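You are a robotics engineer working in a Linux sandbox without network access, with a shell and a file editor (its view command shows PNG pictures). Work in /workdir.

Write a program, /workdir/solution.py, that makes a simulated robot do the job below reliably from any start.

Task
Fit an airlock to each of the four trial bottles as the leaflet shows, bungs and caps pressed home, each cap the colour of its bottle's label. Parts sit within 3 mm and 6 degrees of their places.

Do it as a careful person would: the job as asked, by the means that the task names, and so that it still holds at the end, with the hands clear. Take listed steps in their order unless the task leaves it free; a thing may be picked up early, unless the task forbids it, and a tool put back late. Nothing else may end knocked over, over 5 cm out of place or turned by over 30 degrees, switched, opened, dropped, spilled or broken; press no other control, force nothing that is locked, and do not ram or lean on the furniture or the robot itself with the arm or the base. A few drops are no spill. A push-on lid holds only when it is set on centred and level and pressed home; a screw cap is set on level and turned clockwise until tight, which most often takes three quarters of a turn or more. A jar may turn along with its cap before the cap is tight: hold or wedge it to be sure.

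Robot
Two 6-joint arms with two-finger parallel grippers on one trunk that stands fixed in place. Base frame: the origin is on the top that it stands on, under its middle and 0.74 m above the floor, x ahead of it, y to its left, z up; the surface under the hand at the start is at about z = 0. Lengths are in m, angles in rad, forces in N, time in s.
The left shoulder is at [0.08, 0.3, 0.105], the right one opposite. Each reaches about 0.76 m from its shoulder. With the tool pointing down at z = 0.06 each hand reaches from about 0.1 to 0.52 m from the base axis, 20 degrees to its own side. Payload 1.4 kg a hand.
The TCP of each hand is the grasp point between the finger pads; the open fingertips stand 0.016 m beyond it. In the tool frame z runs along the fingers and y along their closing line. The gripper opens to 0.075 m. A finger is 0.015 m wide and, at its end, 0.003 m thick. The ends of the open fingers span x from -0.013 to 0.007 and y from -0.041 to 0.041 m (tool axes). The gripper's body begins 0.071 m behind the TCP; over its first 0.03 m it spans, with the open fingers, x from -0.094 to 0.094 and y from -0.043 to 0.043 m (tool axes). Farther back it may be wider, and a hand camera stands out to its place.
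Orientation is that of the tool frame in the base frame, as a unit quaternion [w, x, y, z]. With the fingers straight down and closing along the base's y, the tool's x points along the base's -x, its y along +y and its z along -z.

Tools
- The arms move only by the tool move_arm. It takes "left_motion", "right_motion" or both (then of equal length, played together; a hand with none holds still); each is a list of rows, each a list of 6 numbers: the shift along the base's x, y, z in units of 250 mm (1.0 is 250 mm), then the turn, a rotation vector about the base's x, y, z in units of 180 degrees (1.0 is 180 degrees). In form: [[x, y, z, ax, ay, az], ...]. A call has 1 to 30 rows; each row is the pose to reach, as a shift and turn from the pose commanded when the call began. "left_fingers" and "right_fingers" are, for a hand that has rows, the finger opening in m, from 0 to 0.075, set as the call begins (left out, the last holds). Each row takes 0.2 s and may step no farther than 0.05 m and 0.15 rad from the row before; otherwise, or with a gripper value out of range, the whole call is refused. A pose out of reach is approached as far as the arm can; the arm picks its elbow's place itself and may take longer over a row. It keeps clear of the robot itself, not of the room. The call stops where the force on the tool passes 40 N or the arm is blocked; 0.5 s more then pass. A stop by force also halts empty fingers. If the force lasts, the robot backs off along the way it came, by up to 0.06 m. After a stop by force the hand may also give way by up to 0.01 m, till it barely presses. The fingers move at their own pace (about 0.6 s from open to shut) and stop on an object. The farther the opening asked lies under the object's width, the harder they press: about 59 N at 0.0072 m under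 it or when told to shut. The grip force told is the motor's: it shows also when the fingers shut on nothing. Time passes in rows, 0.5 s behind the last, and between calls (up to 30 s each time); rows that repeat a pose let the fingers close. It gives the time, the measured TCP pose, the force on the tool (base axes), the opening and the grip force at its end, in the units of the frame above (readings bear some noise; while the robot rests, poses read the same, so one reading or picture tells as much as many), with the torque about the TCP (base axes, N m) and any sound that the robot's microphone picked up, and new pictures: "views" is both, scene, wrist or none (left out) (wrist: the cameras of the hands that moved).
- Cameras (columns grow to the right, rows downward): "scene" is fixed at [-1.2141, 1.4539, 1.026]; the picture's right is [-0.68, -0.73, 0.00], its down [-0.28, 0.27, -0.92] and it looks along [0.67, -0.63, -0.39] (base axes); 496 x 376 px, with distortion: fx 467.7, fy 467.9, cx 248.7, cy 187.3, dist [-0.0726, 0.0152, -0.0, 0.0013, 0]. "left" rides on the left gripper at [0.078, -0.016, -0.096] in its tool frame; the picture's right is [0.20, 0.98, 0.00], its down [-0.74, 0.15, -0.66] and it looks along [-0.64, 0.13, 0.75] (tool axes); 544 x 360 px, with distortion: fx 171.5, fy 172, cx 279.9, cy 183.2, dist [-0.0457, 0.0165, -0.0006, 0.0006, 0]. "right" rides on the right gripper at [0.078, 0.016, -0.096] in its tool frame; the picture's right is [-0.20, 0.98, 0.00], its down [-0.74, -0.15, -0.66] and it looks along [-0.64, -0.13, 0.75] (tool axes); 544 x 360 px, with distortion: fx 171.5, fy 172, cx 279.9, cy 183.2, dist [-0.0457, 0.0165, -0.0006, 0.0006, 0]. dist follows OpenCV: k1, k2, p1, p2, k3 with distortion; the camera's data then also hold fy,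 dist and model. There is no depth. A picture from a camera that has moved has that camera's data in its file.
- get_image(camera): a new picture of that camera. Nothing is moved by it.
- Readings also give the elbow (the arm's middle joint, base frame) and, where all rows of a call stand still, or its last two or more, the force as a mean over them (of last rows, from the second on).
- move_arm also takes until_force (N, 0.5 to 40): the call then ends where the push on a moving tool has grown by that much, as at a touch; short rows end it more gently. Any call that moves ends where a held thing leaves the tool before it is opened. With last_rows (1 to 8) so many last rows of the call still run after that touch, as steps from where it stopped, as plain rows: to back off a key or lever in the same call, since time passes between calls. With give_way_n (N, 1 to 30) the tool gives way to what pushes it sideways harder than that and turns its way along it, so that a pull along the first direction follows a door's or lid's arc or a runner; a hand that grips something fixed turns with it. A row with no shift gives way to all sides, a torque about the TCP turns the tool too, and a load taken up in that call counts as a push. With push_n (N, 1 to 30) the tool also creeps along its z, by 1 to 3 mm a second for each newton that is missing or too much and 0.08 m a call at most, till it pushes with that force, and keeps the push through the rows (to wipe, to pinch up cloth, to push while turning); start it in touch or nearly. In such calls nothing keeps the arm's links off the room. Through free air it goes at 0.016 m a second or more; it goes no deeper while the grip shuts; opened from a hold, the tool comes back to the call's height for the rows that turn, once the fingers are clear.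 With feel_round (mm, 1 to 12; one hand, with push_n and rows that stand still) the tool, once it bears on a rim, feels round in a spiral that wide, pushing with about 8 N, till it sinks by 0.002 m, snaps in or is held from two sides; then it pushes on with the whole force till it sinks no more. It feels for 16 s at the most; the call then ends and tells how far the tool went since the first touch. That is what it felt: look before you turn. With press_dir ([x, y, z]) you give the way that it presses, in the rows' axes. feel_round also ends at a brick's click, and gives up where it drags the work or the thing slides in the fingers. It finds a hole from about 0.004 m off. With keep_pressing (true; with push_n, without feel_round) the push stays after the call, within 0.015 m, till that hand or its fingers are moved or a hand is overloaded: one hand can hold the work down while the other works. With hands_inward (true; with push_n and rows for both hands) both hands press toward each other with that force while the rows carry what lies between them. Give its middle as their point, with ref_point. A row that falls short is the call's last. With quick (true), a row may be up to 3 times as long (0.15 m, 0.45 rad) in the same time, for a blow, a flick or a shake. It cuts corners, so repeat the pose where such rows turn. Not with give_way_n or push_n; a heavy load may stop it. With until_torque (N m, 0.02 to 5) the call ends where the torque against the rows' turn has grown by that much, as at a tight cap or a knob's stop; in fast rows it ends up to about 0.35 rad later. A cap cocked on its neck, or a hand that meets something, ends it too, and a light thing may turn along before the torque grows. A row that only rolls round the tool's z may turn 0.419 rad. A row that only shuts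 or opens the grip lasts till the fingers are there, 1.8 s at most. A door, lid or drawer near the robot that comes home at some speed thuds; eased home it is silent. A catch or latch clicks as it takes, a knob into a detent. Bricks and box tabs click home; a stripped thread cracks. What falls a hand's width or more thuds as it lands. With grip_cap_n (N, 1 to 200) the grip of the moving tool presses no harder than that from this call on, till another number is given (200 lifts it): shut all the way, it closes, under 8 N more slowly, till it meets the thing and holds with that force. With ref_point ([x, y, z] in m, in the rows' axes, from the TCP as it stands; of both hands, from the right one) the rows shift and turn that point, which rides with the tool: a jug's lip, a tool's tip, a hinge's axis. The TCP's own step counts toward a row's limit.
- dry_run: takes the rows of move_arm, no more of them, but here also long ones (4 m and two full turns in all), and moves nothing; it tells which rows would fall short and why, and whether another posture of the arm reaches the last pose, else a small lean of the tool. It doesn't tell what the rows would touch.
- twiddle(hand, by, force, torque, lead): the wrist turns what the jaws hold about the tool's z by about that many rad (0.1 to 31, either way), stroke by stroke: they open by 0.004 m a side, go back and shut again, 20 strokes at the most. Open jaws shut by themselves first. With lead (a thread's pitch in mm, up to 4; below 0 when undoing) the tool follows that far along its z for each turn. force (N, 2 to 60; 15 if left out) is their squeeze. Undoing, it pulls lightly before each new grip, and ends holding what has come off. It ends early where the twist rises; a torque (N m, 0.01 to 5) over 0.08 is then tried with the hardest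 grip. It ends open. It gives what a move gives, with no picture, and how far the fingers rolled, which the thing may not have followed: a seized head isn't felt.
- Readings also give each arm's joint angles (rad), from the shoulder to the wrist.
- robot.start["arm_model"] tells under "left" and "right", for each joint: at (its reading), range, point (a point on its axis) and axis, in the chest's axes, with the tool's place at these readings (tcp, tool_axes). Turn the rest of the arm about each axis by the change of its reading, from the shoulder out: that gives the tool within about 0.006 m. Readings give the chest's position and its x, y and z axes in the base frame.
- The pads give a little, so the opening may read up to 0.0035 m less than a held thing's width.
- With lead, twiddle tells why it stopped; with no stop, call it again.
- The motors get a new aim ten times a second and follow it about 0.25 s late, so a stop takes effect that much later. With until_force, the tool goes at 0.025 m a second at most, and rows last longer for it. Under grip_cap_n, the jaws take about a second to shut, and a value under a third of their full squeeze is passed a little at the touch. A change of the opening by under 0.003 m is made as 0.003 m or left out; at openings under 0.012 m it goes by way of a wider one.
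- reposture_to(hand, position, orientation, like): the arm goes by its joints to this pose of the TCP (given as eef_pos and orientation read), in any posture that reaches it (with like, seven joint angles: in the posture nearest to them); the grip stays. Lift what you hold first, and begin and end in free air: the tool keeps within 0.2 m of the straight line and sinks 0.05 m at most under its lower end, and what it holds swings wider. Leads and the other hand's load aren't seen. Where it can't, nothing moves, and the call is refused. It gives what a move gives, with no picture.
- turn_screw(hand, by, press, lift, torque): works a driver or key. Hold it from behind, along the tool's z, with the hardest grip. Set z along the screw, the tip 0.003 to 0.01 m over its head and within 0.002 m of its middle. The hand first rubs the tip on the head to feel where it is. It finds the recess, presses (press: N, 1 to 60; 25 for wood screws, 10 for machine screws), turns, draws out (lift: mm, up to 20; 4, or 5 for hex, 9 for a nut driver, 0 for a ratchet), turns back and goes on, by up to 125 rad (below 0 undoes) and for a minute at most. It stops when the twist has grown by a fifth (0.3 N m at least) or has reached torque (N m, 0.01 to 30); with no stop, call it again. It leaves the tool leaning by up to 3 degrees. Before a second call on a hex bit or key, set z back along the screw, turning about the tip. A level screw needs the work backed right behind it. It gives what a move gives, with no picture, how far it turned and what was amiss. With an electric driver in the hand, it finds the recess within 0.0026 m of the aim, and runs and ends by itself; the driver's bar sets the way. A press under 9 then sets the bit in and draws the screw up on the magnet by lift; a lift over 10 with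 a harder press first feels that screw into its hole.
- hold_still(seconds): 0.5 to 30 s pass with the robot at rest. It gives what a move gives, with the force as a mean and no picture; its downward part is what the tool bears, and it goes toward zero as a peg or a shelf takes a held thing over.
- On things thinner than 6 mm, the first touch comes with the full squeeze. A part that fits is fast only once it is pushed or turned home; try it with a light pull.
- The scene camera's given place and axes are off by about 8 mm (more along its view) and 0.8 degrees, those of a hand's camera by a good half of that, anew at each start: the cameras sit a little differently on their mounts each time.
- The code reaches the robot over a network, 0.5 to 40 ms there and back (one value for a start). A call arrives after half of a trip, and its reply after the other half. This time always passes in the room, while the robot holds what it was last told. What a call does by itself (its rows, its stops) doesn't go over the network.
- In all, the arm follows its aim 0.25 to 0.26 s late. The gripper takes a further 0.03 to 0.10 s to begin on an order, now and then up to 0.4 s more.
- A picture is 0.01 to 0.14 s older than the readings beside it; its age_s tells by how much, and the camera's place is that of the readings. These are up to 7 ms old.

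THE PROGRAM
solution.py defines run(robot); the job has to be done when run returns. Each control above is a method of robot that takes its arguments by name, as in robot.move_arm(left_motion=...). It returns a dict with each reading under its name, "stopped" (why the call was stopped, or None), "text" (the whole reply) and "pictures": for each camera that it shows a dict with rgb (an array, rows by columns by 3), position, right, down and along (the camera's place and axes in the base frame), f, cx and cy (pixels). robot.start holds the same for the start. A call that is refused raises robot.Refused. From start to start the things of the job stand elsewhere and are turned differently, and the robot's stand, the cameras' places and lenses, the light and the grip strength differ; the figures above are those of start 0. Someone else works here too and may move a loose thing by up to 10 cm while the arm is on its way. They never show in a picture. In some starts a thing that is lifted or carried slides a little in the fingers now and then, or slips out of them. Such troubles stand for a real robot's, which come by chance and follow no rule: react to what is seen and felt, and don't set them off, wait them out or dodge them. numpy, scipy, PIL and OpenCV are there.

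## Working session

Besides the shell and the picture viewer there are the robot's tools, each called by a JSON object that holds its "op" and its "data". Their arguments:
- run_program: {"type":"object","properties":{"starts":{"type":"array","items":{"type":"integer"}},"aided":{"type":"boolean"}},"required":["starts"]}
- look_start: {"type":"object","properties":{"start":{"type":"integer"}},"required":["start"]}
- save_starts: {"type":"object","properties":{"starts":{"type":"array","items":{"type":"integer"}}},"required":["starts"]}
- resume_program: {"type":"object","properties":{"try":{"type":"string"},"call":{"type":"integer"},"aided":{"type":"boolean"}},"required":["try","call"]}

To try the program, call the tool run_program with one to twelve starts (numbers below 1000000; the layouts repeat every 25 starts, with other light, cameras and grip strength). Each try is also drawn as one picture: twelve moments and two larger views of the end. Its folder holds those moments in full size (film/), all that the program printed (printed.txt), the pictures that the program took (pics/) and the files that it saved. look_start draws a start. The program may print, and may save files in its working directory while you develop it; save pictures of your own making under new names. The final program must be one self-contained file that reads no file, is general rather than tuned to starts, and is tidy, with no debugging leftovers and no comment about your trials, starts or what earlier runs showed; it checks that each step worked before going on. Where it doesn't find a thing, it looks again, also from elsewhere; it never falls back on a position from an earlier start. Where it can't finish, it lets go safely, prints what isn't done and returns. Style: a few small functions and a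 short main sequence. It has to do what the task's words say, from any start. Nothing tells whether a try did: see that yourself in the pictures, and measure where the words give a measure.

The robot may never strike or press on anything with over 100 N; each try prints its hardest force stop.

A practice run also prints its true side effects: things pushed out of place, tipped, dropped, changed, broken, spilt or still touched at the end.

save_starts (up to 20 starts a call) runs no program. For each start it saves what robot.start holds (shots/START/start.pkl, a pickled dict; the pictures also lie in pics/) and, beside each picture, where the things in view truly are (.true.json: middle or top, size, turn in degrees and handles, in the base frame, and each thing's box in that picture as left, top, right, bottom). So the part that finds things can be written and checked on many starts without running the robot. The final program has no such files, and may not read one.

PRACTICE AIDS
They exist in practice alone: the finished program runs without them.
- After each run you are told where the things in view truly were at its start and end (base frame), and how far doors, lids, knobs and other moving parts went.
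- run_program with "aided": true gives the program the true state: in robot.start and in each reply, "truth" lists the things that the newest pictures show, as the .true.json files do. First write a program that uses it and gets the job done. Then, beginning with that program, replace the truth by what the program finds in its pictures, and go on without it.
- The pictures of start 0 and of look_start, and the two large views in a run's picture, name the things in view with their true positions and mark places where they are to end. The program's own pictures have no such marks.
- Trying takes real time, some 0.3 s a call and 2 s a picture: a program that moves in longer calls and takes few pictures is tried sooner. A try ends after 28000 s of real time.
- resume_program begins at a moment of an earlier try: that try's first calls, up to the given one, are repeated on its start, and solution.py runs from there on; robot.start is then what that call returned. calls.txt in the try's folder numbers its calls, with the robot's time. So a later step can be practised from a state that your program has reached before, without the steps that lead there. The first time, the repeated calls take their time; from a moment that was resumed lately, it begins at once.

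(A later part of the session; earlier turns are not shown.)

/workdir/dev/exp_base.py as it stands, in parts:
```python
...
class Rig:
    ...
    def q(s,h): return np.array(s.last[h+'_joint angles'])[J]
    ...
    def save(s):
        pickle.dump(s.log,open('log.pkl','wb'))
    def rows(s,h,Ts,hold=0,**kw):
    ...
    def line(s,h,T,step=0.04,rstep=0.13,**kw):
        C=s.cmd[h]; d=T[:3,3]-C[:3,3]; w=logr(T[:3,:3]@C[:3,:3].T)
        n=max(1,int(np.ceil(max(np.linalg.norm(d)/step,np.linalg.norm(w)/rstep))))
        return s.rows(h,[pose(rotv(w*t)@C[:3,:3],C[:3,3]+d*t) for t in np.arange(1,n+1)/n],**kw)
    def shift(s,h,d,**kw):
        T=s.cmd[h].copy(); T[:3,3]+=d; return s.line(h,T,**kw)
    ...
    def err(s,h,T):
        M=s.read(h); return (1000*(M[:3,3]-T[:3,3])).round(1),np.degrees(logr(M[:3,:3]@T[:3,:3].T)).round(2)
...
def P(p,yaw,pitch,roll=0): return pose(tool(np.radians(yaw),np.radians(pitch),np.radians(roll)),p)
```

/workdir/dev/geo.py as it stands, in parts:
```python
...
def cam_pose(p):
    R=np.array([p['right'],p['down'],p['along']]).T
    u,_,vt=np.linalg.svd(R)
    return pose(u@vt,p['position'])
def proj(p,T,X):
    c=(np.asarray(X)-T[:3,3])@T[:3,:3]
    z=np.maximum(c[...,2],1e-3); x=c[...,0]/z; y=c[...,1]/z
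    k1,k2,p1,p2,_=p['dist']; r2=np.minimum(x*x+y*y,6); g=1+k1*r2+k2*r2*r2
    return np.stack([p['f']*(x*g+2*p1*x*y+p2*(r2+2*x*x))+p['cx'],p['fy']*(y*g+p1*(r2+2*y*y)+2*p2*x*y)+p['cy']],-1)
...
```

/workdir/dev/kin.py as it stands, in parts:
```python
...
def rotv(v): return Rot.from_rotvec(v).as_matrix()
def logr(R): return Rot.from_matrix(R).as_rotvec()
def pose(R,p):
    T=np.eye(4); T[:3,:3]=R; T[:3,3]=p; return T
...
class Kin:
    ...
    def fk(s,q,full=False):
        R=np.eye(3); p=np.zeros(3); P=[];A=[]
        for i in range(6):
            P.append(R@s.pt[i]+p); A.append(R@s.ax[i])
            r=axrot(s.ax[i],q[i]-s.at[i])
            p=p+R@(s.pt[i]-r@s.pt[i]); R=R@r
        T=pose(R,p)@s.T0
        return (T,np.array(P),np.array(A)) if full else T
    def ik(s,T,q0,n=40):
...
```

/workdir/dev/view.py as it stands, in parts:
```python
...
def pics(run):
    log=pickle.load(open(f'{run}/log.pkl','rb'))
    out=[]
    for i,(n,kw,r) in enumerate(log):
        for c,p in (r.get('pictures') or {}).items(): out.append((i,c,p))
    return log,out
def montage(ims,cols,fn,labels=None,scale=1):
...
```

```bash
cd /workdir; cat > tmp/t.py <<'E'
import sys; sys.path.insert(0,'dev')
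from geo import *; from view import *
np.set_printoptions(precision=2,suppress=True,linewidth=150)
log,ps=pics('runs/004_start2'); s=log[0][2]
def quatR(q): return Rot.from_quat([q[1],q[2],q[3],q[0]]).as_matrix()
K={h:Kin(s['arm_model'][h],s['chest position']) for h in('left','right')}
for i,c,p in ps:
    if c=='scene': continue
    r=log[max(i-1,0)][2]
    if 'left_eef_pos' not in r: continue
    M=pose(quatR(r[c+'_orientation']),r[c+'_eef_pos']); F=K[c].fk(np.array(r[c+'_joint angles'])[J])
    X=np.linalg.inv(M)@cam_pose(p)
    print(c,1000*(F[:3,3]-M[:3,3]),np.degrees(logr(F[:3,:3]@M[:3,:3].T)),'cam',1000*X[:3,3],np.degrees(logr(X[:3,:3])))
E
python3 tmp/t.py; sed -n 1,12p runs/004_start2/calls.txt | cut -c1-200
```

```text
right [-0.26 -0.3   0.05] [-0.02  0.02 -0.12] cam [ 78.63  16.39 -96.32] [-29.5  -36.27  96.81]
left [ 0.03  0.13 -0.09] [0.07 0.03 0.01] cam [ 78.77 -16.98 -96.62] [-34.39 -27.88  74.7 ]
left [ 0.22 -0.03  0.3 ] [-0.08 -0.04 -0.1 ] cam [ 78.37 -16.81 -96.74] [-34.25 -28.    74.7 ]
right [ 0.15 -0.41  0.35] [-0.05 -0.08  0.02] cam [ 78.62  16.04 -96.67] [-29.57 -36.19  96.69]
left [ 0.31  0.31 -0.22] [0.03 0.07 0.01] cam [ 78.05 -16.78 -96.9 ] [-34.38 -27.93  74.67]
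left [ 0.07 -0.25 -0.22] [ 0.06  0.05 -0.03] cam [ 78.06 -16.81 -96.91] [-34.35 -27.89  74.75]
left [-0.06 -0.02  0.76] [-0.13 -0.01  0.01] cam [ 77.9  -16.72 -97.13] [-34.39 -27.88  74.65]
left [ 0.09  0.33 -0.14] [ 0.01 -0.01 -0.04] cam [ 77.98 -16.98 -96.52] [-34.36 -27.96  74.68]
left [-0.26  0.02  0.14] [-0.02  0.02  0.  ] cam [ 78.1  -17.21 -96.62] [-34.41 -27.9   74.61]
left [-0.13  0.33  0.28] [-0.02  0.02 -0.  ] cam [ 78.24 -16.95 -97.34] [-34.4  -27.9   74.66]
left [0.02 0.02 0.34] [-0.07 -0.11 -0.04] cam [ 78.29 -16.88 -96.99] [-34.47 -27.99  74.69]
left [ 0.13  0.15 -0.33] [0.02 0.13 0.07] cam [ 77.77 -17.1  -96.56] [-34.31 -27.88  74.63]
right [ 0.51  0.03 -0.03] [-0.03 -0.01 -0.08] cam [ 78.64  16.53 -96.3 ] [-29.53 -36.21  96.77]
right [ 0.02  0.07 -0.19] [-0.07 -0.    0.03] cam [ 78.55  16.55 -96.72] [-29.53 -36.15  96.78]
right [-0.15  0.   -0.44] [-0.03  0.03  0.03] cam [ 78.98  16.55 -96.4 ] [-29.6  -36.18  96.82]
left [ 0.02  0.11 -0.06] [-0.02  0.04 -0.06] cam [ 78.28 -16.64 -97.03] [-34.33 -27.93  74.68]
left [0.   0.36 0.06] [ 0.05 -0.06 -0.07] cam [ 77.95 -16.52 -96.88] [-34.38 -28.11  74.67]
left [0.1  0.35 0.56] [ 0.06 -0.12 -0.08] cam [ 77.77 -16.77 -96.61] [-34.3  -27.96  74.72]
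left [0.03 0.8  0.18] [-0.    0.02  0.06] cam [ 78.62 -16.47 -96.96] [-34.3  -27.97  74.67]
left [-0.1   0.52 -0.04] [-0.03  0.12  0.1 ] cam [ 78.83 -16.66 -96.74] [-34.24 -27.99  74.62]
left [0.23 0.23 0.27] [ 0.01 -0.03  0.06] cam [ 78.43 -16.91 -96.61] [-34.39 -27.88  74.64]
left [-0.19 -0.    0.21] [ 0.01 -0.09 -0.11] cam [ 78.82 -16.64 -96.9 ] [-34.44 -27.99  74.67]
left [ 0.19  0.01 -0.13] [-0.03 -0.04 -0.04] cam [ 79.19 -15.89 -96.5 ] [-34.31 -28.01  74.71]
1 1.6 s move_arm
2 2.3 s move_arm
3 3.0 s move_arm
4 3.8 s move_arm
5 3.8 s get_image
6 5.3 s move_arm
7 6.1 s move_arm
8 6.8 s move_arm
9 7.5 s move_arm
10 7.5 s get_image
11 8.8 s move_arm
12 9.6 s move_arm
```

```bash
cd /workdir; cat > dev/e2.py <<'E'
SPH=np.array([[0,.04,.01,.008],[0,-.04,.01,.008],[-.035,.06,-.05,.03],[-.035,-.06,-.05,.03],[-.044,0,-.09,.05],[-.044,0,-.2,.05],[.082,0,-.1,.03]])
def free(k,q,sg):
    T=k.fk(q); X=SPH[:,:3]@T[:3,:3].T+T[:3,3]; r=SPH[:,3]
    floor=np.where(np.abs(X[:,1])-r<0.25,0.175,0.12)
    return np.all(X[:,2]-r>floor) and np.all(X[:,0]+r<0.5) and np.all(sg*X[:,1]>-0.1) and np.all(sg*X[:,1]<0.55) and np.all(np.hypot(X[:,0]-.04,X[:,1]-sg*.3)-r>0.07) and np.all(np.hypot(X[:,0],X[:,1])-r>0.08)
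def jpath(g,h,q1,**kw):
    k=g.kin[h]; q0=g.qc[h]
    n=1
    while True:
        Ts=[k.fk(q0+(q1-q0)*t) for t in np.arange(n+1)/n]
        if all(np.linalg.norm(a[:3,3]-b[:3,3])<0.04 and np.linalg.norm(logr(a[:3,:3]@b[:3,:3].T))<0.13 for a,b in zip(Ts,Ts[1:])): break
        n+=1
    g.qc[h]=q1
    return g.rows(h,Ts[1:],hold=1,**kw)
def run(robot):
    g=Rig(robot); rng=np.random.default_rng(1)
    try:
        home={}
        for h,sg in(('left',1),('right',-1)):
            g.shift(h,[0,0,0.0]); T=g.cmd[h]; T=pose(rotv([0,-0.4,0])@T[:3,:3],T[:3,3]+[0,0,0.09]); g.line(h,T)
            home[h]=g.kin[h].ik(g.cmd[h],g.q(h))
        g.qc=dict(home)
        for h,sg in(('left',1),('right',-1)):
            k=g.kin[h]; n=0
            while n<30:
                p=[rng.uniform(.15,.46),sg*rng.uniform(-.05,.45),rng.uniform(.13,.3)]
                T=P(p,rng.uniform(-130,130),rng.uniform(-40,50),rng.uniform(-10,10))
                cam=T[:3,3]+T[:3,:3]@[.078,0,-.096]; d=T[:3,:3]@[-.4,0,.9]
                if d[2]>-0.3: continue
                hit=cam-d*cam[2]/d[2]
                if not(0.2<hit[0]<0.55 and abs(hit[1])<0.4): continue
                q=k.ik(T,g.qc[h])
                if q is None or np.any(q<k.lim[:,0]+.08) or np.any(q>k.lim[:,1]-.08) or abs(q[4]-1.57)>1.2: continue
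                if not all(free(k,g.qc[h]+(q-g.qc[h])*t,sg) for t in np.linspace(0.05,1,20)): continue
                r=jpath(g,h,q,views='wrist'); n+=1
                print(h,n,np.round(p,2),*g.err(h,T),(g.q(h)-q).round(3))
                if n%5==0:
                    g.shift(h,[0.004,0.004,0.004],views='wrist'); g.shift(h,[-0.008,-0.008,-0.008],views='wrist'); g.shift(h,[0.004,0.004,0.004])
            if all(free(k,g.qc[h]+(home[h]-g.qc[h])*t,sg) for t in np.linspace(0.05,.9,20)): jpath(g,h,home[h])
            else:
                g.shift(h,[0,0,0.04]); g.qc[h]=k.ik(g.cmd[h],g.q(h)); jpath(g,h,home[h])
    finally: g.save()
E
cat dev/kin.py dev/exp_base.py dev/e2.py > solution.py
```

```text
(no output)
```

{"op": "run_program", "data": {"starts": [1,10,21], "aided": true}}

```text
start 1: the program ran to its end; ended at 227 s after 102 calls; force stops 0; side effects: none; picture: runs/005_start1/film.png
truly, at the start (base frame, m): airlock body middle [0.395, 0.275, 0.056], turned -90.0 degrees; inner cup middle [0.306, -0.349, 0.01], turned -177.0 degrees; airlock body middle [0.328, 0.407, 0.026], turned 2.0 degrees; inner cup middle [0.514, -0.315, 0.028], turned 51.0 degrees; airlock body middle [0.498, 0.44, 0.046], turned -153.0 degrees; inner cup middle [0.541, -0.235, 0.01], turned -93.0 degrees; airlock body middle [0.348, 0.328, 0.026], turned -6.0 degrees; inner cup middle [0.466, -0.301, 0.028], turned 178.0 degrees; bored bung middle [0.494, 0.38, 0.025], turned 150.0 degrees; red airlock cap middle [0.316, -0.231, 0.017], turned -146.0 degrees; bored bung middle [0.298, 0.356, 0.025], turned 89.0 degrees; yellow airlock cap middle [0.197, -0.086, 0.017], turned -115.0 degrees; green airlock cap middle [0.247, -0.242, 0.017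], turned -116.0 degrees; bored bung middle [0.421, 0.409, 0.025], turned 25.0 degrees; blue airlock cap middle [0.391, -0.188, 0.017], turned -166.0 degrees; black work board middle [0.355, 0.05, 0.018], turned -90.0 degrees
truly, at the end (base frame, m): airlock body middle [0.395, 0.275, 0.056], turned -90.0 degrees; inner cup middle [0.306, -0.349, 0.01], turned -177.0 degrees; airlock body middle [0.328, 0.407, 0.026], turned 2.0 degrees; inner cup middle [0.514, -0.315, 0.028], turned 51.0 degrees; airlock body middle [0.498, 0.44, 0.046], turned -153.0 degrees; inner cup middle [0.541, -0.235, 0.01], turned -93.0 degrees; airlock body middle [0.348, 0.328, 0.026], turned -6.0 degrees; inner cup middle [0.466, -0.301, 0.028], turned 178.0 degrees; bored bung middle [0.494, 0.38, 0.025], turned 150.0 degrees; red airlock cap middle [0.316, -0.231, 0.017], turned -146.0 degrees; bored bung middle [0.298, 0.356, 0.025], turned 89.0 degrees; yellow airlock cap middle [0.197, -0.086, 0.017], turned -115.0 degrees; bored bung middle [0.219, 0.408, 0.025], turned -36.0 degrees; green airlock cap middle [0.247, -0.242, 0.017], turned -116.0 degrees; bored bung middle [0.421, 0.409, 0.025], turned 25.0 degrees; blue airlock cap middle [0.391, -0.188, 0.017], turned -166.0 degrees
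 [ 0.41 -0.1   0.25] [-0.  -0.1 -0.1] [-0.24 -0.37  0.34] [-0.     0.002 -0.005  0.004  0.003 -0.009]
right 9 [ 0.38 -0.15  0.24] [ 1.2  0.4 -1.2] [-0.04  0.24 -0.12] [-0.001  0.004 -0.    -0.005 -0.001  0.005]
right 10 [ 0.28 -0.07  0.23] [ 2.1 -0.4 -0.6] [-0.22 -0.15  0.12] [-0.002  0.007 -0.006  0.001  0.003 -0.003]
right 11 [ 0.29 -0.34  0.23] [ 0.9  0.3 -2.5] [ 0.54  0.46 -0.05] [-0.001  0.008  0.005 -0.002 -0.006  0.001]
right 12 [ 0.27 -0.31  0.23] [-0.7 -0.7  1.6] [ 0.16 -0.13 -0.05] [-0.008 -0.001 -0.005  0.004 -0.006 -0.006]
right 13 [ 0.37 -0.34  0.15] [-0.5  0.4  0.4] [-0.36 -0.03  0.74] [ 0.003  0.002 -0.007  0.006  0.006 -0.009]
right 14 [ 0.4  -0.28  0.25] [-0.5  2.1 -0.7] [ 0.33  0.4  -0.01] [ 0.004 -0.003  0.006  0.001 -0.001  0.006]
right 15 [ 0.32 -0.37  0.16] [0.5 0.1 0.2] [ 0.38  0.19 -0.53] [-0.002  0.008 -0.009  0.004 -0.005  0.007]
right 16 [ 0.25 -0.3   0.18] [ 2.  -1.2  2. ] [ 0.42 -0.22  0.32] [-0.014  0.001 -0.01   0.001 -0.007 -0.017]
right 17 [ 0.21 -0.38  0.15] [-0.7  0.1  1.2] [-0.28  0.43  0.02] [ 0.009  0.003 -0.007  0.007  0.01   0.005]
right 18 [ 0.37 -0.33  0.2 ] [-1.6  0.   0.2] [-0.02  0.12  0.07] [-0.    -0.002  0.001  0.005 -0.001 -0.003]
right 19 [0.26 0.03 0.26] [-2.8 -1.3 -0.7] [-0.05  0.14 -0.47] [ 0.005 -0.013  0.02  -0.007  0.006  0.013]
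right 20 [ 0.31 -0.03  0.25] [ 0.2  1.7 -1. ] [-0.23 -0.59  0.62] [ 0.006  0.005 -0.005 -0.004  0.006 -0.008]
right 21 [ 0.39 -0.34  0.2 ] [1.1 1.  0.9] [0.32 0.21 0.04] [ 0.004  0.005 -0.008  0.007 -0.     0.005]
right 22 [0.26 0.04 0.29] [-0.1  0.7  1. ] [-0.08 -0.31 -0.1 ] [ 0.002  0.001 -0.007  0.002  0.004  0.003]
right 23 [ 0.42 -0.25  0.21] [-0.3  3.7  0.4] [0.29 0.09 0.37] [ 0.009  0.001 -0.002  0.002 -0.003  0.004]
right 24 [ 0.27 -0.07  0.27] [ 0.8  1.8 -2.2] [-0.04  0.34 -0.14] [ 0.     0.006  0.004 -0.004 -0.002  0.004]
right 25 [ 0.36 -0.37  0.18] [ 0.4 -0.6  2.8] [-0.31 -0.35 -0.14] [-0.    -0.002 -0.007  0.002  0.003  0.004]
right 26 [ 0.29 -0.32  0.18] [ 2.1  0.2 -0.5] [0.24 0.15 0.2 ] [-0.001  0.009 -0.006 -0.002 -0.005 -0.003]
right 27 [ 0.26 -0.3   0.18] [ 0.  -0.5  0.3] [-0.13 -0.08 -0.24] [ 0.003 -0.    -0.002  0.001  0.005  0.004]
right 28 [ 0.31 -0.36  0.21] [ 1.5  1.2 -1.4] [-0.09 -0.09  0.54] [ 0.006  0.     0.005 -0.008  0.    -0.003]
right 29 [ 0.3  -0.15  0.2 ] [ 2.3 -1.4  1.8] [-0.35 -0.56 -0.1 ] [-0.003  0.003 -0.009  0.002  0.008 -0.003]
right 30 [ 0.35 -0.18  0.21] [-0.1  0.2 -0.4] [ 0.18  0.08 -0.23] [-0.001  0.001  0.001  0.    -0.001  0.003]

start 10: the program ran to its end; ended at 226 s after 102 calls; force stops 0; side effects: none; picture: runs/005_start10/film.png
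truly, at the start (base frame, m): inner cup middle [0.449, -0.421, 0.028], turned 4.0 degrees; airlock body middle [0.188, 0.2, 0.046], turned -27.0 degrees; inner cup middle [0.273, -0.261, 0.028], turned -15.0 degrees; airlock body middle [0.465, 0.175, 0.056], turned -90.0 degrees; inner cup middle [0.229, -0.396, 0.028], turned 78.0 degrees; airlock body middle [0.396, 0.293, 0.026], turned 115.0 degrees; inner cup middle [0.246, -0.455, 0.019], turned 146.0 degrees; bored bung middle [0.338, 0.319, 0.025], turned -166.0 degrees; red airlock cap middle [0.304, -0.38, 0.017], turned 158.0 degrees; bored bung middle [0.543, 0.263, 0.015], turned 99.0 degrees; yellow airlock cap middle [0.369, -0.444, 0.013], turned -19.0 degrees; bored bung middle [0.254, 0.319, 0.025], turned 66.0 degrees; green airlock cap middle [0.461, -0.295, 0.017], turned 109.0 degrees; bored bung middle [0.442, 0.362, 0.016], turned -170.0 degrees; blue airlock cap middle [0.393, -0.301, 0.017], turned 79.0 degrees; yeast trial stand middle [0.295, -0.05, 0.078], turned -90.0 degrees
truly, at the end (base frame, m): airlock body middle [0.273, 0.188, 0.026], turned -3.0 degrees; inner cup middle [0.449, -0.421, 0.028], turned 4.0 degrees; airlock body middle [0.188, 0.2, 0.046], turned -27.0 degrees; inner cup middle [0.273, -0.261, 0.028], turned -15.0 degrees; airlock body middle [0.465, 0.175, 0.056], turned -90.0 degrees; inner cup middle [0.229, -0.396, 0.028], turned 78.0 degrees; airlock body middle [0.396, 0.293, 0.026], turned 115.0 degrees; inner cup middle [0.246, -0.455, 0.019], turned 146.0 degrees; bored bung middle [0.338, 0.319, 0.025], turned -166.0 degrees; red airlock cap middle [0.304, -0.38, 0.017], turned 158.0 degrees; bored bung middle [0.543, 0.263, 0.015], turned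 99.0 degrees; yellow airlock cap middle [0.369, -0.444, 0.013], turned -19.0 degrees; bored bung middle [0.254, 0.319, 0.025], turned 66.0 degrees; green airlock cap middle [0.461, -0.295, 0.017], turned 109.0 degrees; bored bung middle [0.442, 0.362, 0.016], turned -170.0 degrees; blue airlock cap middle [0.393, -0.301, 0.017], turned 79.0 degrees
0.41 -0.1   0.25] [-2.6  0.6 -0.3] [-0.43 -0.59  0.51] [ 0.006 -0.011  0.012 -0.008  0.008 -0.006]
right 9 [ 0.38 -0.15  0.24] [ 1.1 -0.5 -1.8] [ 0.09  0.44 -0.47] [-0.002  0.007 -0.002 -0.001 -0.001  0.007]
right 10 [ 0.28 -0.07  0.23] [ 1.9 -0.5 -1.6] [-0.13 -0.21  0.1 ] [-0.002  0.004  0.    -0.005  0.004 -0.004]
right 11 [ 0.29 -0.34  0.23] [ 0.8  1.4 -1.9] [ 0.25  0.19 -0.01] [ 0.005  0.002  0.006 -0.005 -0.002  0.007]
right 12 [ 0.27 -0.31  0.23] [ 0.4  0.5 -0.9] [0.18 0.01 0.19] [-0.    -0.001  0.004 -0.004 -0.004 -0.   ]
right 13 [ 0.37 -0.34  0.15] [-0.2  1.1  2.3] [-0.46 -0.49  0.32] [ 0.005 -0.008 -0.003  0.     0.003 -0.002]
right 14 [ 0.4  -0.28  0.25] [ 0.7  0.2 -3.1] [ 0.22 -0.23  0.12] [-0.001 -0.     0.016 -0.017 -0.006 -0.002]
right 15 [ 0.32 -0.37  0.16] [ 0.8 -0.2 -0.3] [ 0.24  0.38 -0.44] [-0.002  0.01  -0.011  0.006 -0.003  0.006]
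right 16 [ 0.25 -0.3   0.18] [1.6 1.5 0. ] [ 0.48  0.1  -0.  ] [-0.002  0.006 -0.006 -0.002 -0.009 -0.001]
right 17 [ 0.21 -0.38  0.15] [-0.2  0.8  0.5] [-0.07  0.37  0.31] [ 0.01   0.002 -0.003  0.003  0.007  0.004]
right 18 [ 0.37 -0.33  0.2 ] [-1.6  1.5 -0.2] [ 0.03  0.14 -0.15] [ 0.004 -0.005  0.004  0.004  0.001  0.004]
right 19 [0.26 0.03 0.26] [ 0.7 -2.8  0.7] [ 0.02 -0.03 -0.18] [-0.005 -0.006  0.004  0.001 -0.001 -0.001]
right 20 [ 0.31 -0.03  0.25] [-0.   0.5 -2. ] [-0.09 -0.32  0.36] [ 0.001 -0.001  0.008 -0.01   0.002 -0.007]
right 21 [ 0.39 -0.34  0.2 ] [ 0.3  0.7 -1.2] [ 0.3  -0.08  0.14] [ 0.001  0.004  0.004 -0.003 -0.005 -0.001]
right 22 [0.26 0.04 0.29] [ 1.1 -0.9  0.1] [ 0.12 -0.39 -0.22] [-0.004 -0.004  0.005 -0.005  0.001 -0.003]
right 23 [ 0.42 -0.25  0.21] [ 0.3  2.7 -0.1] [0.19 0.36 0.1 ] [ 0.007  0.005 -0.002  0.002 -0.002  0.007]
right 24 [ 0.27 -0.07  0.27] [ 0.7  0.6 -2.3] [-0.11  0.72 -0.23] [-0.006  0.009 -0.001  0.001 -0.006  0.004]
right 25 [ 0.36 -0.37  0.18] [-0.2 -0.3  3.4] [-0.38 -0.12 -0.03] [ 0.002 -0.    -0.012  0.011  0.005  0.002]
right 26 [ 0.29 -0.32  0.18] [ 2.   0.6 -0.6] [ 0.2  -0.21  0.33] [ 0.001  0.005 -0.002 -0.006 -0.005 -0.003]
right 27 [ 0.26 -0.3   0.18] [-0.5 -0.3  1. ] [ 0.09  0.22 -0.42] [-0.     0.002 -0.007  0.006  0.004  0.007]
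right 28 [ 0.31 -0.36  0.21] [ 1.   1.3 -1.7] [ 0.04 -0.35  0.92] [ 0.003 -0.005  0.013 -0.013 -0.007 -0.011]
right 29 [ 0.3  -0.15  0.2 ] [0.2 0.  0.7] [-0.1  -0.48 -0.09] [ 0.002 -0.006  0.003 -0.007  0.004  0.004]
right 30 [ 0.35 -0.18  0.21] [-1.3 -0.3 -0.6] [ 0.1   0.22 -0.47] [-0.001 -0.003  0.006  0.001 -0.001  0.009]

start 21: the program ran to its end; ended at 235 s after 102 calls; force stops 0; side effects: none; picture: runs/005_start21/film.png
truly, at the start (base frame, m): airlock body middle [0.312, 0.342, 0.046], turned -14.0 degrees; airlock body middle [0.504, 0.261, 0.017], turned -49.0 degrees; inner cup middle [0.496, -0.435, 0.01], turned 80.0 degrees; airlock body middle [0.204, 0.218, 0.026], turned 134.0 degrees; inner cup middle [0.352, -0.455, 0.01], turned 177.0 degrees; airlock body middle [0.41, 0.343, 0.046], turned -53.0 degrees; inner cup middle [0.395, -0.27, 0.028], turned 168.0 degrees; bored bung middle [0.116, 0.034, 0.016], turned -85.0 degrees; red airlock cap middle [0.256, -0.405, 0.017], turned 135.0 degrees; bored bung middle [0.216, 0.292, 0.025], turned 67.0 degrees; yellow airlock cap middle [0.415, -0.378, 0.017], turned 149.0 degrees; bored bung middle [0.281, 0.198, 0.025], turned -143.0 degrees; green airlock cap middle [0.448, -0.311, 0.017], turned -110.0 degrees; bored bung middle [0.285, 0.281, 0.025], turned -173.0 degrees; blue airlock cap middle [0.214, -0.307, 0.017], turned 67.0 degrees; yeast trial stand middle [0.245, -0.05, 0.078], turned -90.0 degrees
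truly, at the end (base frame, m): airlock body middle [0.312, 0.342, 0.046], turned -14.0 degrees; inner cup middle [0.168, -0.251, 0.028], turned -29.0 degrees; airlock body middle [0.504, 0.261, 0.017], turned -49.0 degrees; inner cup middle [0.496, -0.435, 0.01], turned 80.0 degrees; airlock body middle [0.204, 0.218, 0.026], turned 134.0 degrees; inner cup middle [0.352, -0.455, 0.01], turned 177.0 degrees; airlock body middle [0.41, 0.343, 0.046], turned -53.0 degrees; inner cup middle [0.395, -0.27, 0.028], turned 168.0 degrees; bored bung middle [0.116, 0.034, 0.016], turned -85.0 degrees; red airlock cap middle [0.256, -0.405, 0.017], turned 135.0 degrees; bored bung middle [0.216, 0.292, 0.025], turned 67.0 degrees; yellow airlock cap middle [0.415, -0.378, 0.017], turned 149.0 degrees; bored bung middle [0.281, 0.198, 0.025], turned -143.0 degrees; green airlock cap middle [0.448, -0.311, 0.017], turned -110.0 degrees; bored bung middle [0.285, 0.281, 0.025], turned -173.0 degrees; blue airlock cap middle [0.214, -0.307, 0.017], turned 67.0 degrees
-0.002]
right 8 [ 0.38 -0.15  0.24] [ 0.7 -0.1 -3.4] [-0.06  0.89 -0.24] [-0.001  0.012 -0.003  0.002 -0.     0.006]
right 9 [ 0.28 -0.07  0.23] [ 1.5 -0.7 -1.2] [-0.04 -0.17 -0.23] [-0.003  0.001  0.003 -0.005  0.003  0.001]
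right 10 [ 0.29 -0.34  0.23] [ 1.2  1.6 -1.7] [0.31 0.33 0.03] [ 0.01   0.004  0.004 -0.006  0.002  0.012]
right 11 [ 0.27 -0.31  0.23] [-0.1  0.  -0.2] [0.15 0.11 0.19] [-0.003  0.001  0.001  0.    -0.005 -0.003]
right 12 [ 0.37 -0.34  0.15] [-1.2  0.5  0.9] [-0.16 -0.09  0.32] [ 0.003 -0.005  0.     0.005  0.002 -0.002]
right 13 [ 0.4  -0.28  0.25] [ 0.5 -0.5 -2.7] [0.23 0.06 0.04] [-0.001  0.003  0.007 -0.008 -0.003 -0.002]
right 14 [ 0.32 -0.37  0.16] [-0.5  0.3 -0.7] [ 0.44  0.24 -0.27] [-0.     0.004 -0.002  0.003 -0.005  0.005]
right 15 [ 0.25 -0.3   0.18] [2.1 1.3 0.3] [0.38 0.03 0.08] [-0.001  0.011 -0.009 -0.001 -0.007  0.   ]
right 16 [ 0.21 -0.38  0.15] [ 0.4 -0.   0.6] [-0.3   0.18 -0.11] [ 0.01  -0.    -0.003 -0.001  0.008  0.011]
right 17 [ 0.37 -0.33  0.2 ] [-1.9  0.9 -1.2] [0.18 0.34 0.25] [ 0.003 -0.002  0.007  0.001 -0.001 -0.002]
right 18 [0.26 0.03 0.26] [-0.6  0.5 -1. ] [ 0.11  0.22 -0.18] [ 0.002 -0.001  0.006 -0.007 -0.001  0.006]
right 19 [ 0.31 -0.03  0.25] [ 0.7  1.9 -0.5] [-0.01 -0.39  0.33] [ 0.006  0.004 -0.003 -0.009  0.004  0.001]
right 20 [ 0.39 -0.34  0.2 ] [ 0.7 -0.3 -0.9] [0.04 0.19 0.09] [ 0.003  0.007 -0.003  0.     0.001  0.001]
right 21 [0.26 0.04 0.29] [-0.2  0.6 -0.5] [ 0.06 -0.2   0.19] [ 0.003 -0.001  0.004 -0.007  0.001 -0.002]
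right 22 [ 0.42 -0.25  0.21] [1.6 1.  0.7] [ 0.16  0.07 -0.08] [ 0.005  0.005 -0.007  0.     0.001  0.009]
right 23 [ 0.27 -0.07  0.27] [ 0.8  0.7 -1.8] [ 0.09  0.45 -0.37] [-0.004  0.005  0.003 -0.006 -0.004  0.005]
right 24 [ 0.36 -0.37  0.18] [0.7 1.8 0.6] [ 0.13 -0.01 -0.25] [ 0.008  0.    -0.001 -0.004  0.003  0.012]
right 25 [ 0.29 -0.32  0.18] [2.1 0.  0.5] [ 0.22 -0.48  0.2 ] [-0.002  0.002 -0.003 -0.006 -0.005 -0.005]
right 26 [ 0.26 -0.3   0.18] [-0.5  0.2  0.9] [-0.15  0.27 -0.48] [ 0.008  0.005 -0.007  0.005  0.008  0.012]
right 27 [ 0.31 -0.36  0.21] [-0.1  2.  -1.1] [ 0.17 -0.25  0.35] [ 0.006 -0.004  0.01  -0.007 -0.002  0.   ]
right 28 [ 0.3  -0.15  0.2 ] [ 0.3 -0.5  0.6] [-0.12 -0.37  0.34] [ 0.    -0.002 -0.001 -0.002  0.004 -0.005]
right 29 [ 0.35 -0.18  0.21] [-2.4 -0.6 -0.5] [ 0.37  0.32 -0.06] [-0.003 -0.005  0.009  0.002 -0.006  0.003]
right 30 [ 0.29 -0.05  0.23] [ 1.7 -0.4  1.3] [ 0.   -0.58  0.06] [-0.001  0.003 -0.009 -0.001  0.003 -0.005]
```

```bash
cd /workdir; cat > dev/board0.py <<'E'
from geo import *
G0=dict(mx=.16,my=.38,mz=.009, rx=-.06,ry=0.,bw=.046,bl=.175,bz=.019, tw=.027,tl=.175,tz0=.117,tz1=.125, kx=.075,ky=.26,kw=.05,kl=.05,kz=.036, nr=.0175,ni=.0135,nz=.146,pitch=.08)
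def boxes(G,c):
    x,y=c
    return [(np.array([x-G['mx'],y-G['my'],0]),np.array([x+G['mx'],y+G['my'],G['mz']])),
      (np.array([x+G['rx']-G['bw'],y+G['ry']-G['bl'],G['mz']]),np.array([x+G['rx']+G['bw'],y+G['ry']+G['bl'],G['bz']])),
      (np.array([x+G['rx']-G['tw'],y+G['ry']-G['tl'],G['tz0']]),np.array([x+G['rx']+G['tw'],y+G['ry']+G['tl'],G['tz1']])),
      (np.array([x+G['kx']-G['kw'],y+G['ky']-G['kl'],G['mz']]),np.array([x+G['kx']+G['kw'],y+G['ky']+G['kl'],G['kz']]))]
def box_outline(lo,hi,eye,n=24):
    "silhouette edges: points, tangents, outward 3d direction"
    P=[];Tn=[];O=[]
    for a in range(3):
        b,c=(a+1)%3,(a+2)%3
        for sb in(0,1):
            for sc in(0,1):
                p=np.array(lo); p[b]=(lo,hi)[sb][b]; p[c]=(lo,hi)[sc][c]
                fb=(eye[b]-p[b])*(2*sb-1)>0; fc=(eye[c]-p[c])*(2*sc-1)>0
                if fb==fc: continue
                m=int(np.clip(round((hi[a]-lo[a])*100),1,60))
                q=np.tile(p,(m,1)); q[:,a]=lo[a]+(hi[a]-lo[a])*(np.arange(m)+.5)/m
                o=np.zeros(3); o[b]=2*sb-1; o[c]=2*sc-1
                P.append(q); Tn.append(np.tile(np.eye(3)[a],(m,1))); O.append(np.tile(o,(m,1)))
    return np.vstack(P),np.vstack(Tn),np.vstack(O)
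def hits(lo,hi,eye,P):
    d=P-eye; d=np.where(np.abs(d)<1e-9,1e-9,d); a=(lo-eye)/d; b=(hi-eye)/d
    t0=np.minimum(a,b).max(1); t1=np.maximum(a,b).min(1)
    return (t0<t1)&(t0<0.97)&(t1>0)
E
cat > tmp/ov.py <<'E'
import sys; sys.path.insert(0,'dev')
from board0 import *; from view import *
log,ps=pics('runs/005_start1')
ims=[]
for k in [3,5,8,12,16,20,47,52,57,63,70,80]:
    i,c,p=ps[k]; T=cam_pose(p); im=p['rgb'].copy()
    for lo,hi in boxes(G0,(.355,.05)):
        P,_,_=box_outline(lo,hi,T[:3,3]); P=P[(P-T[:3,3])@T[:3,2]>0.02]
        for uv in proj(p,T,P): cv2.circle(im,tuple(int(x) for x in uv),1,(0,255,0),-1)
    ims.append(im)
montage(ims,3,'tmp/a.png')
E
python3 tmp/ov.py
```

```text
(no output)
```

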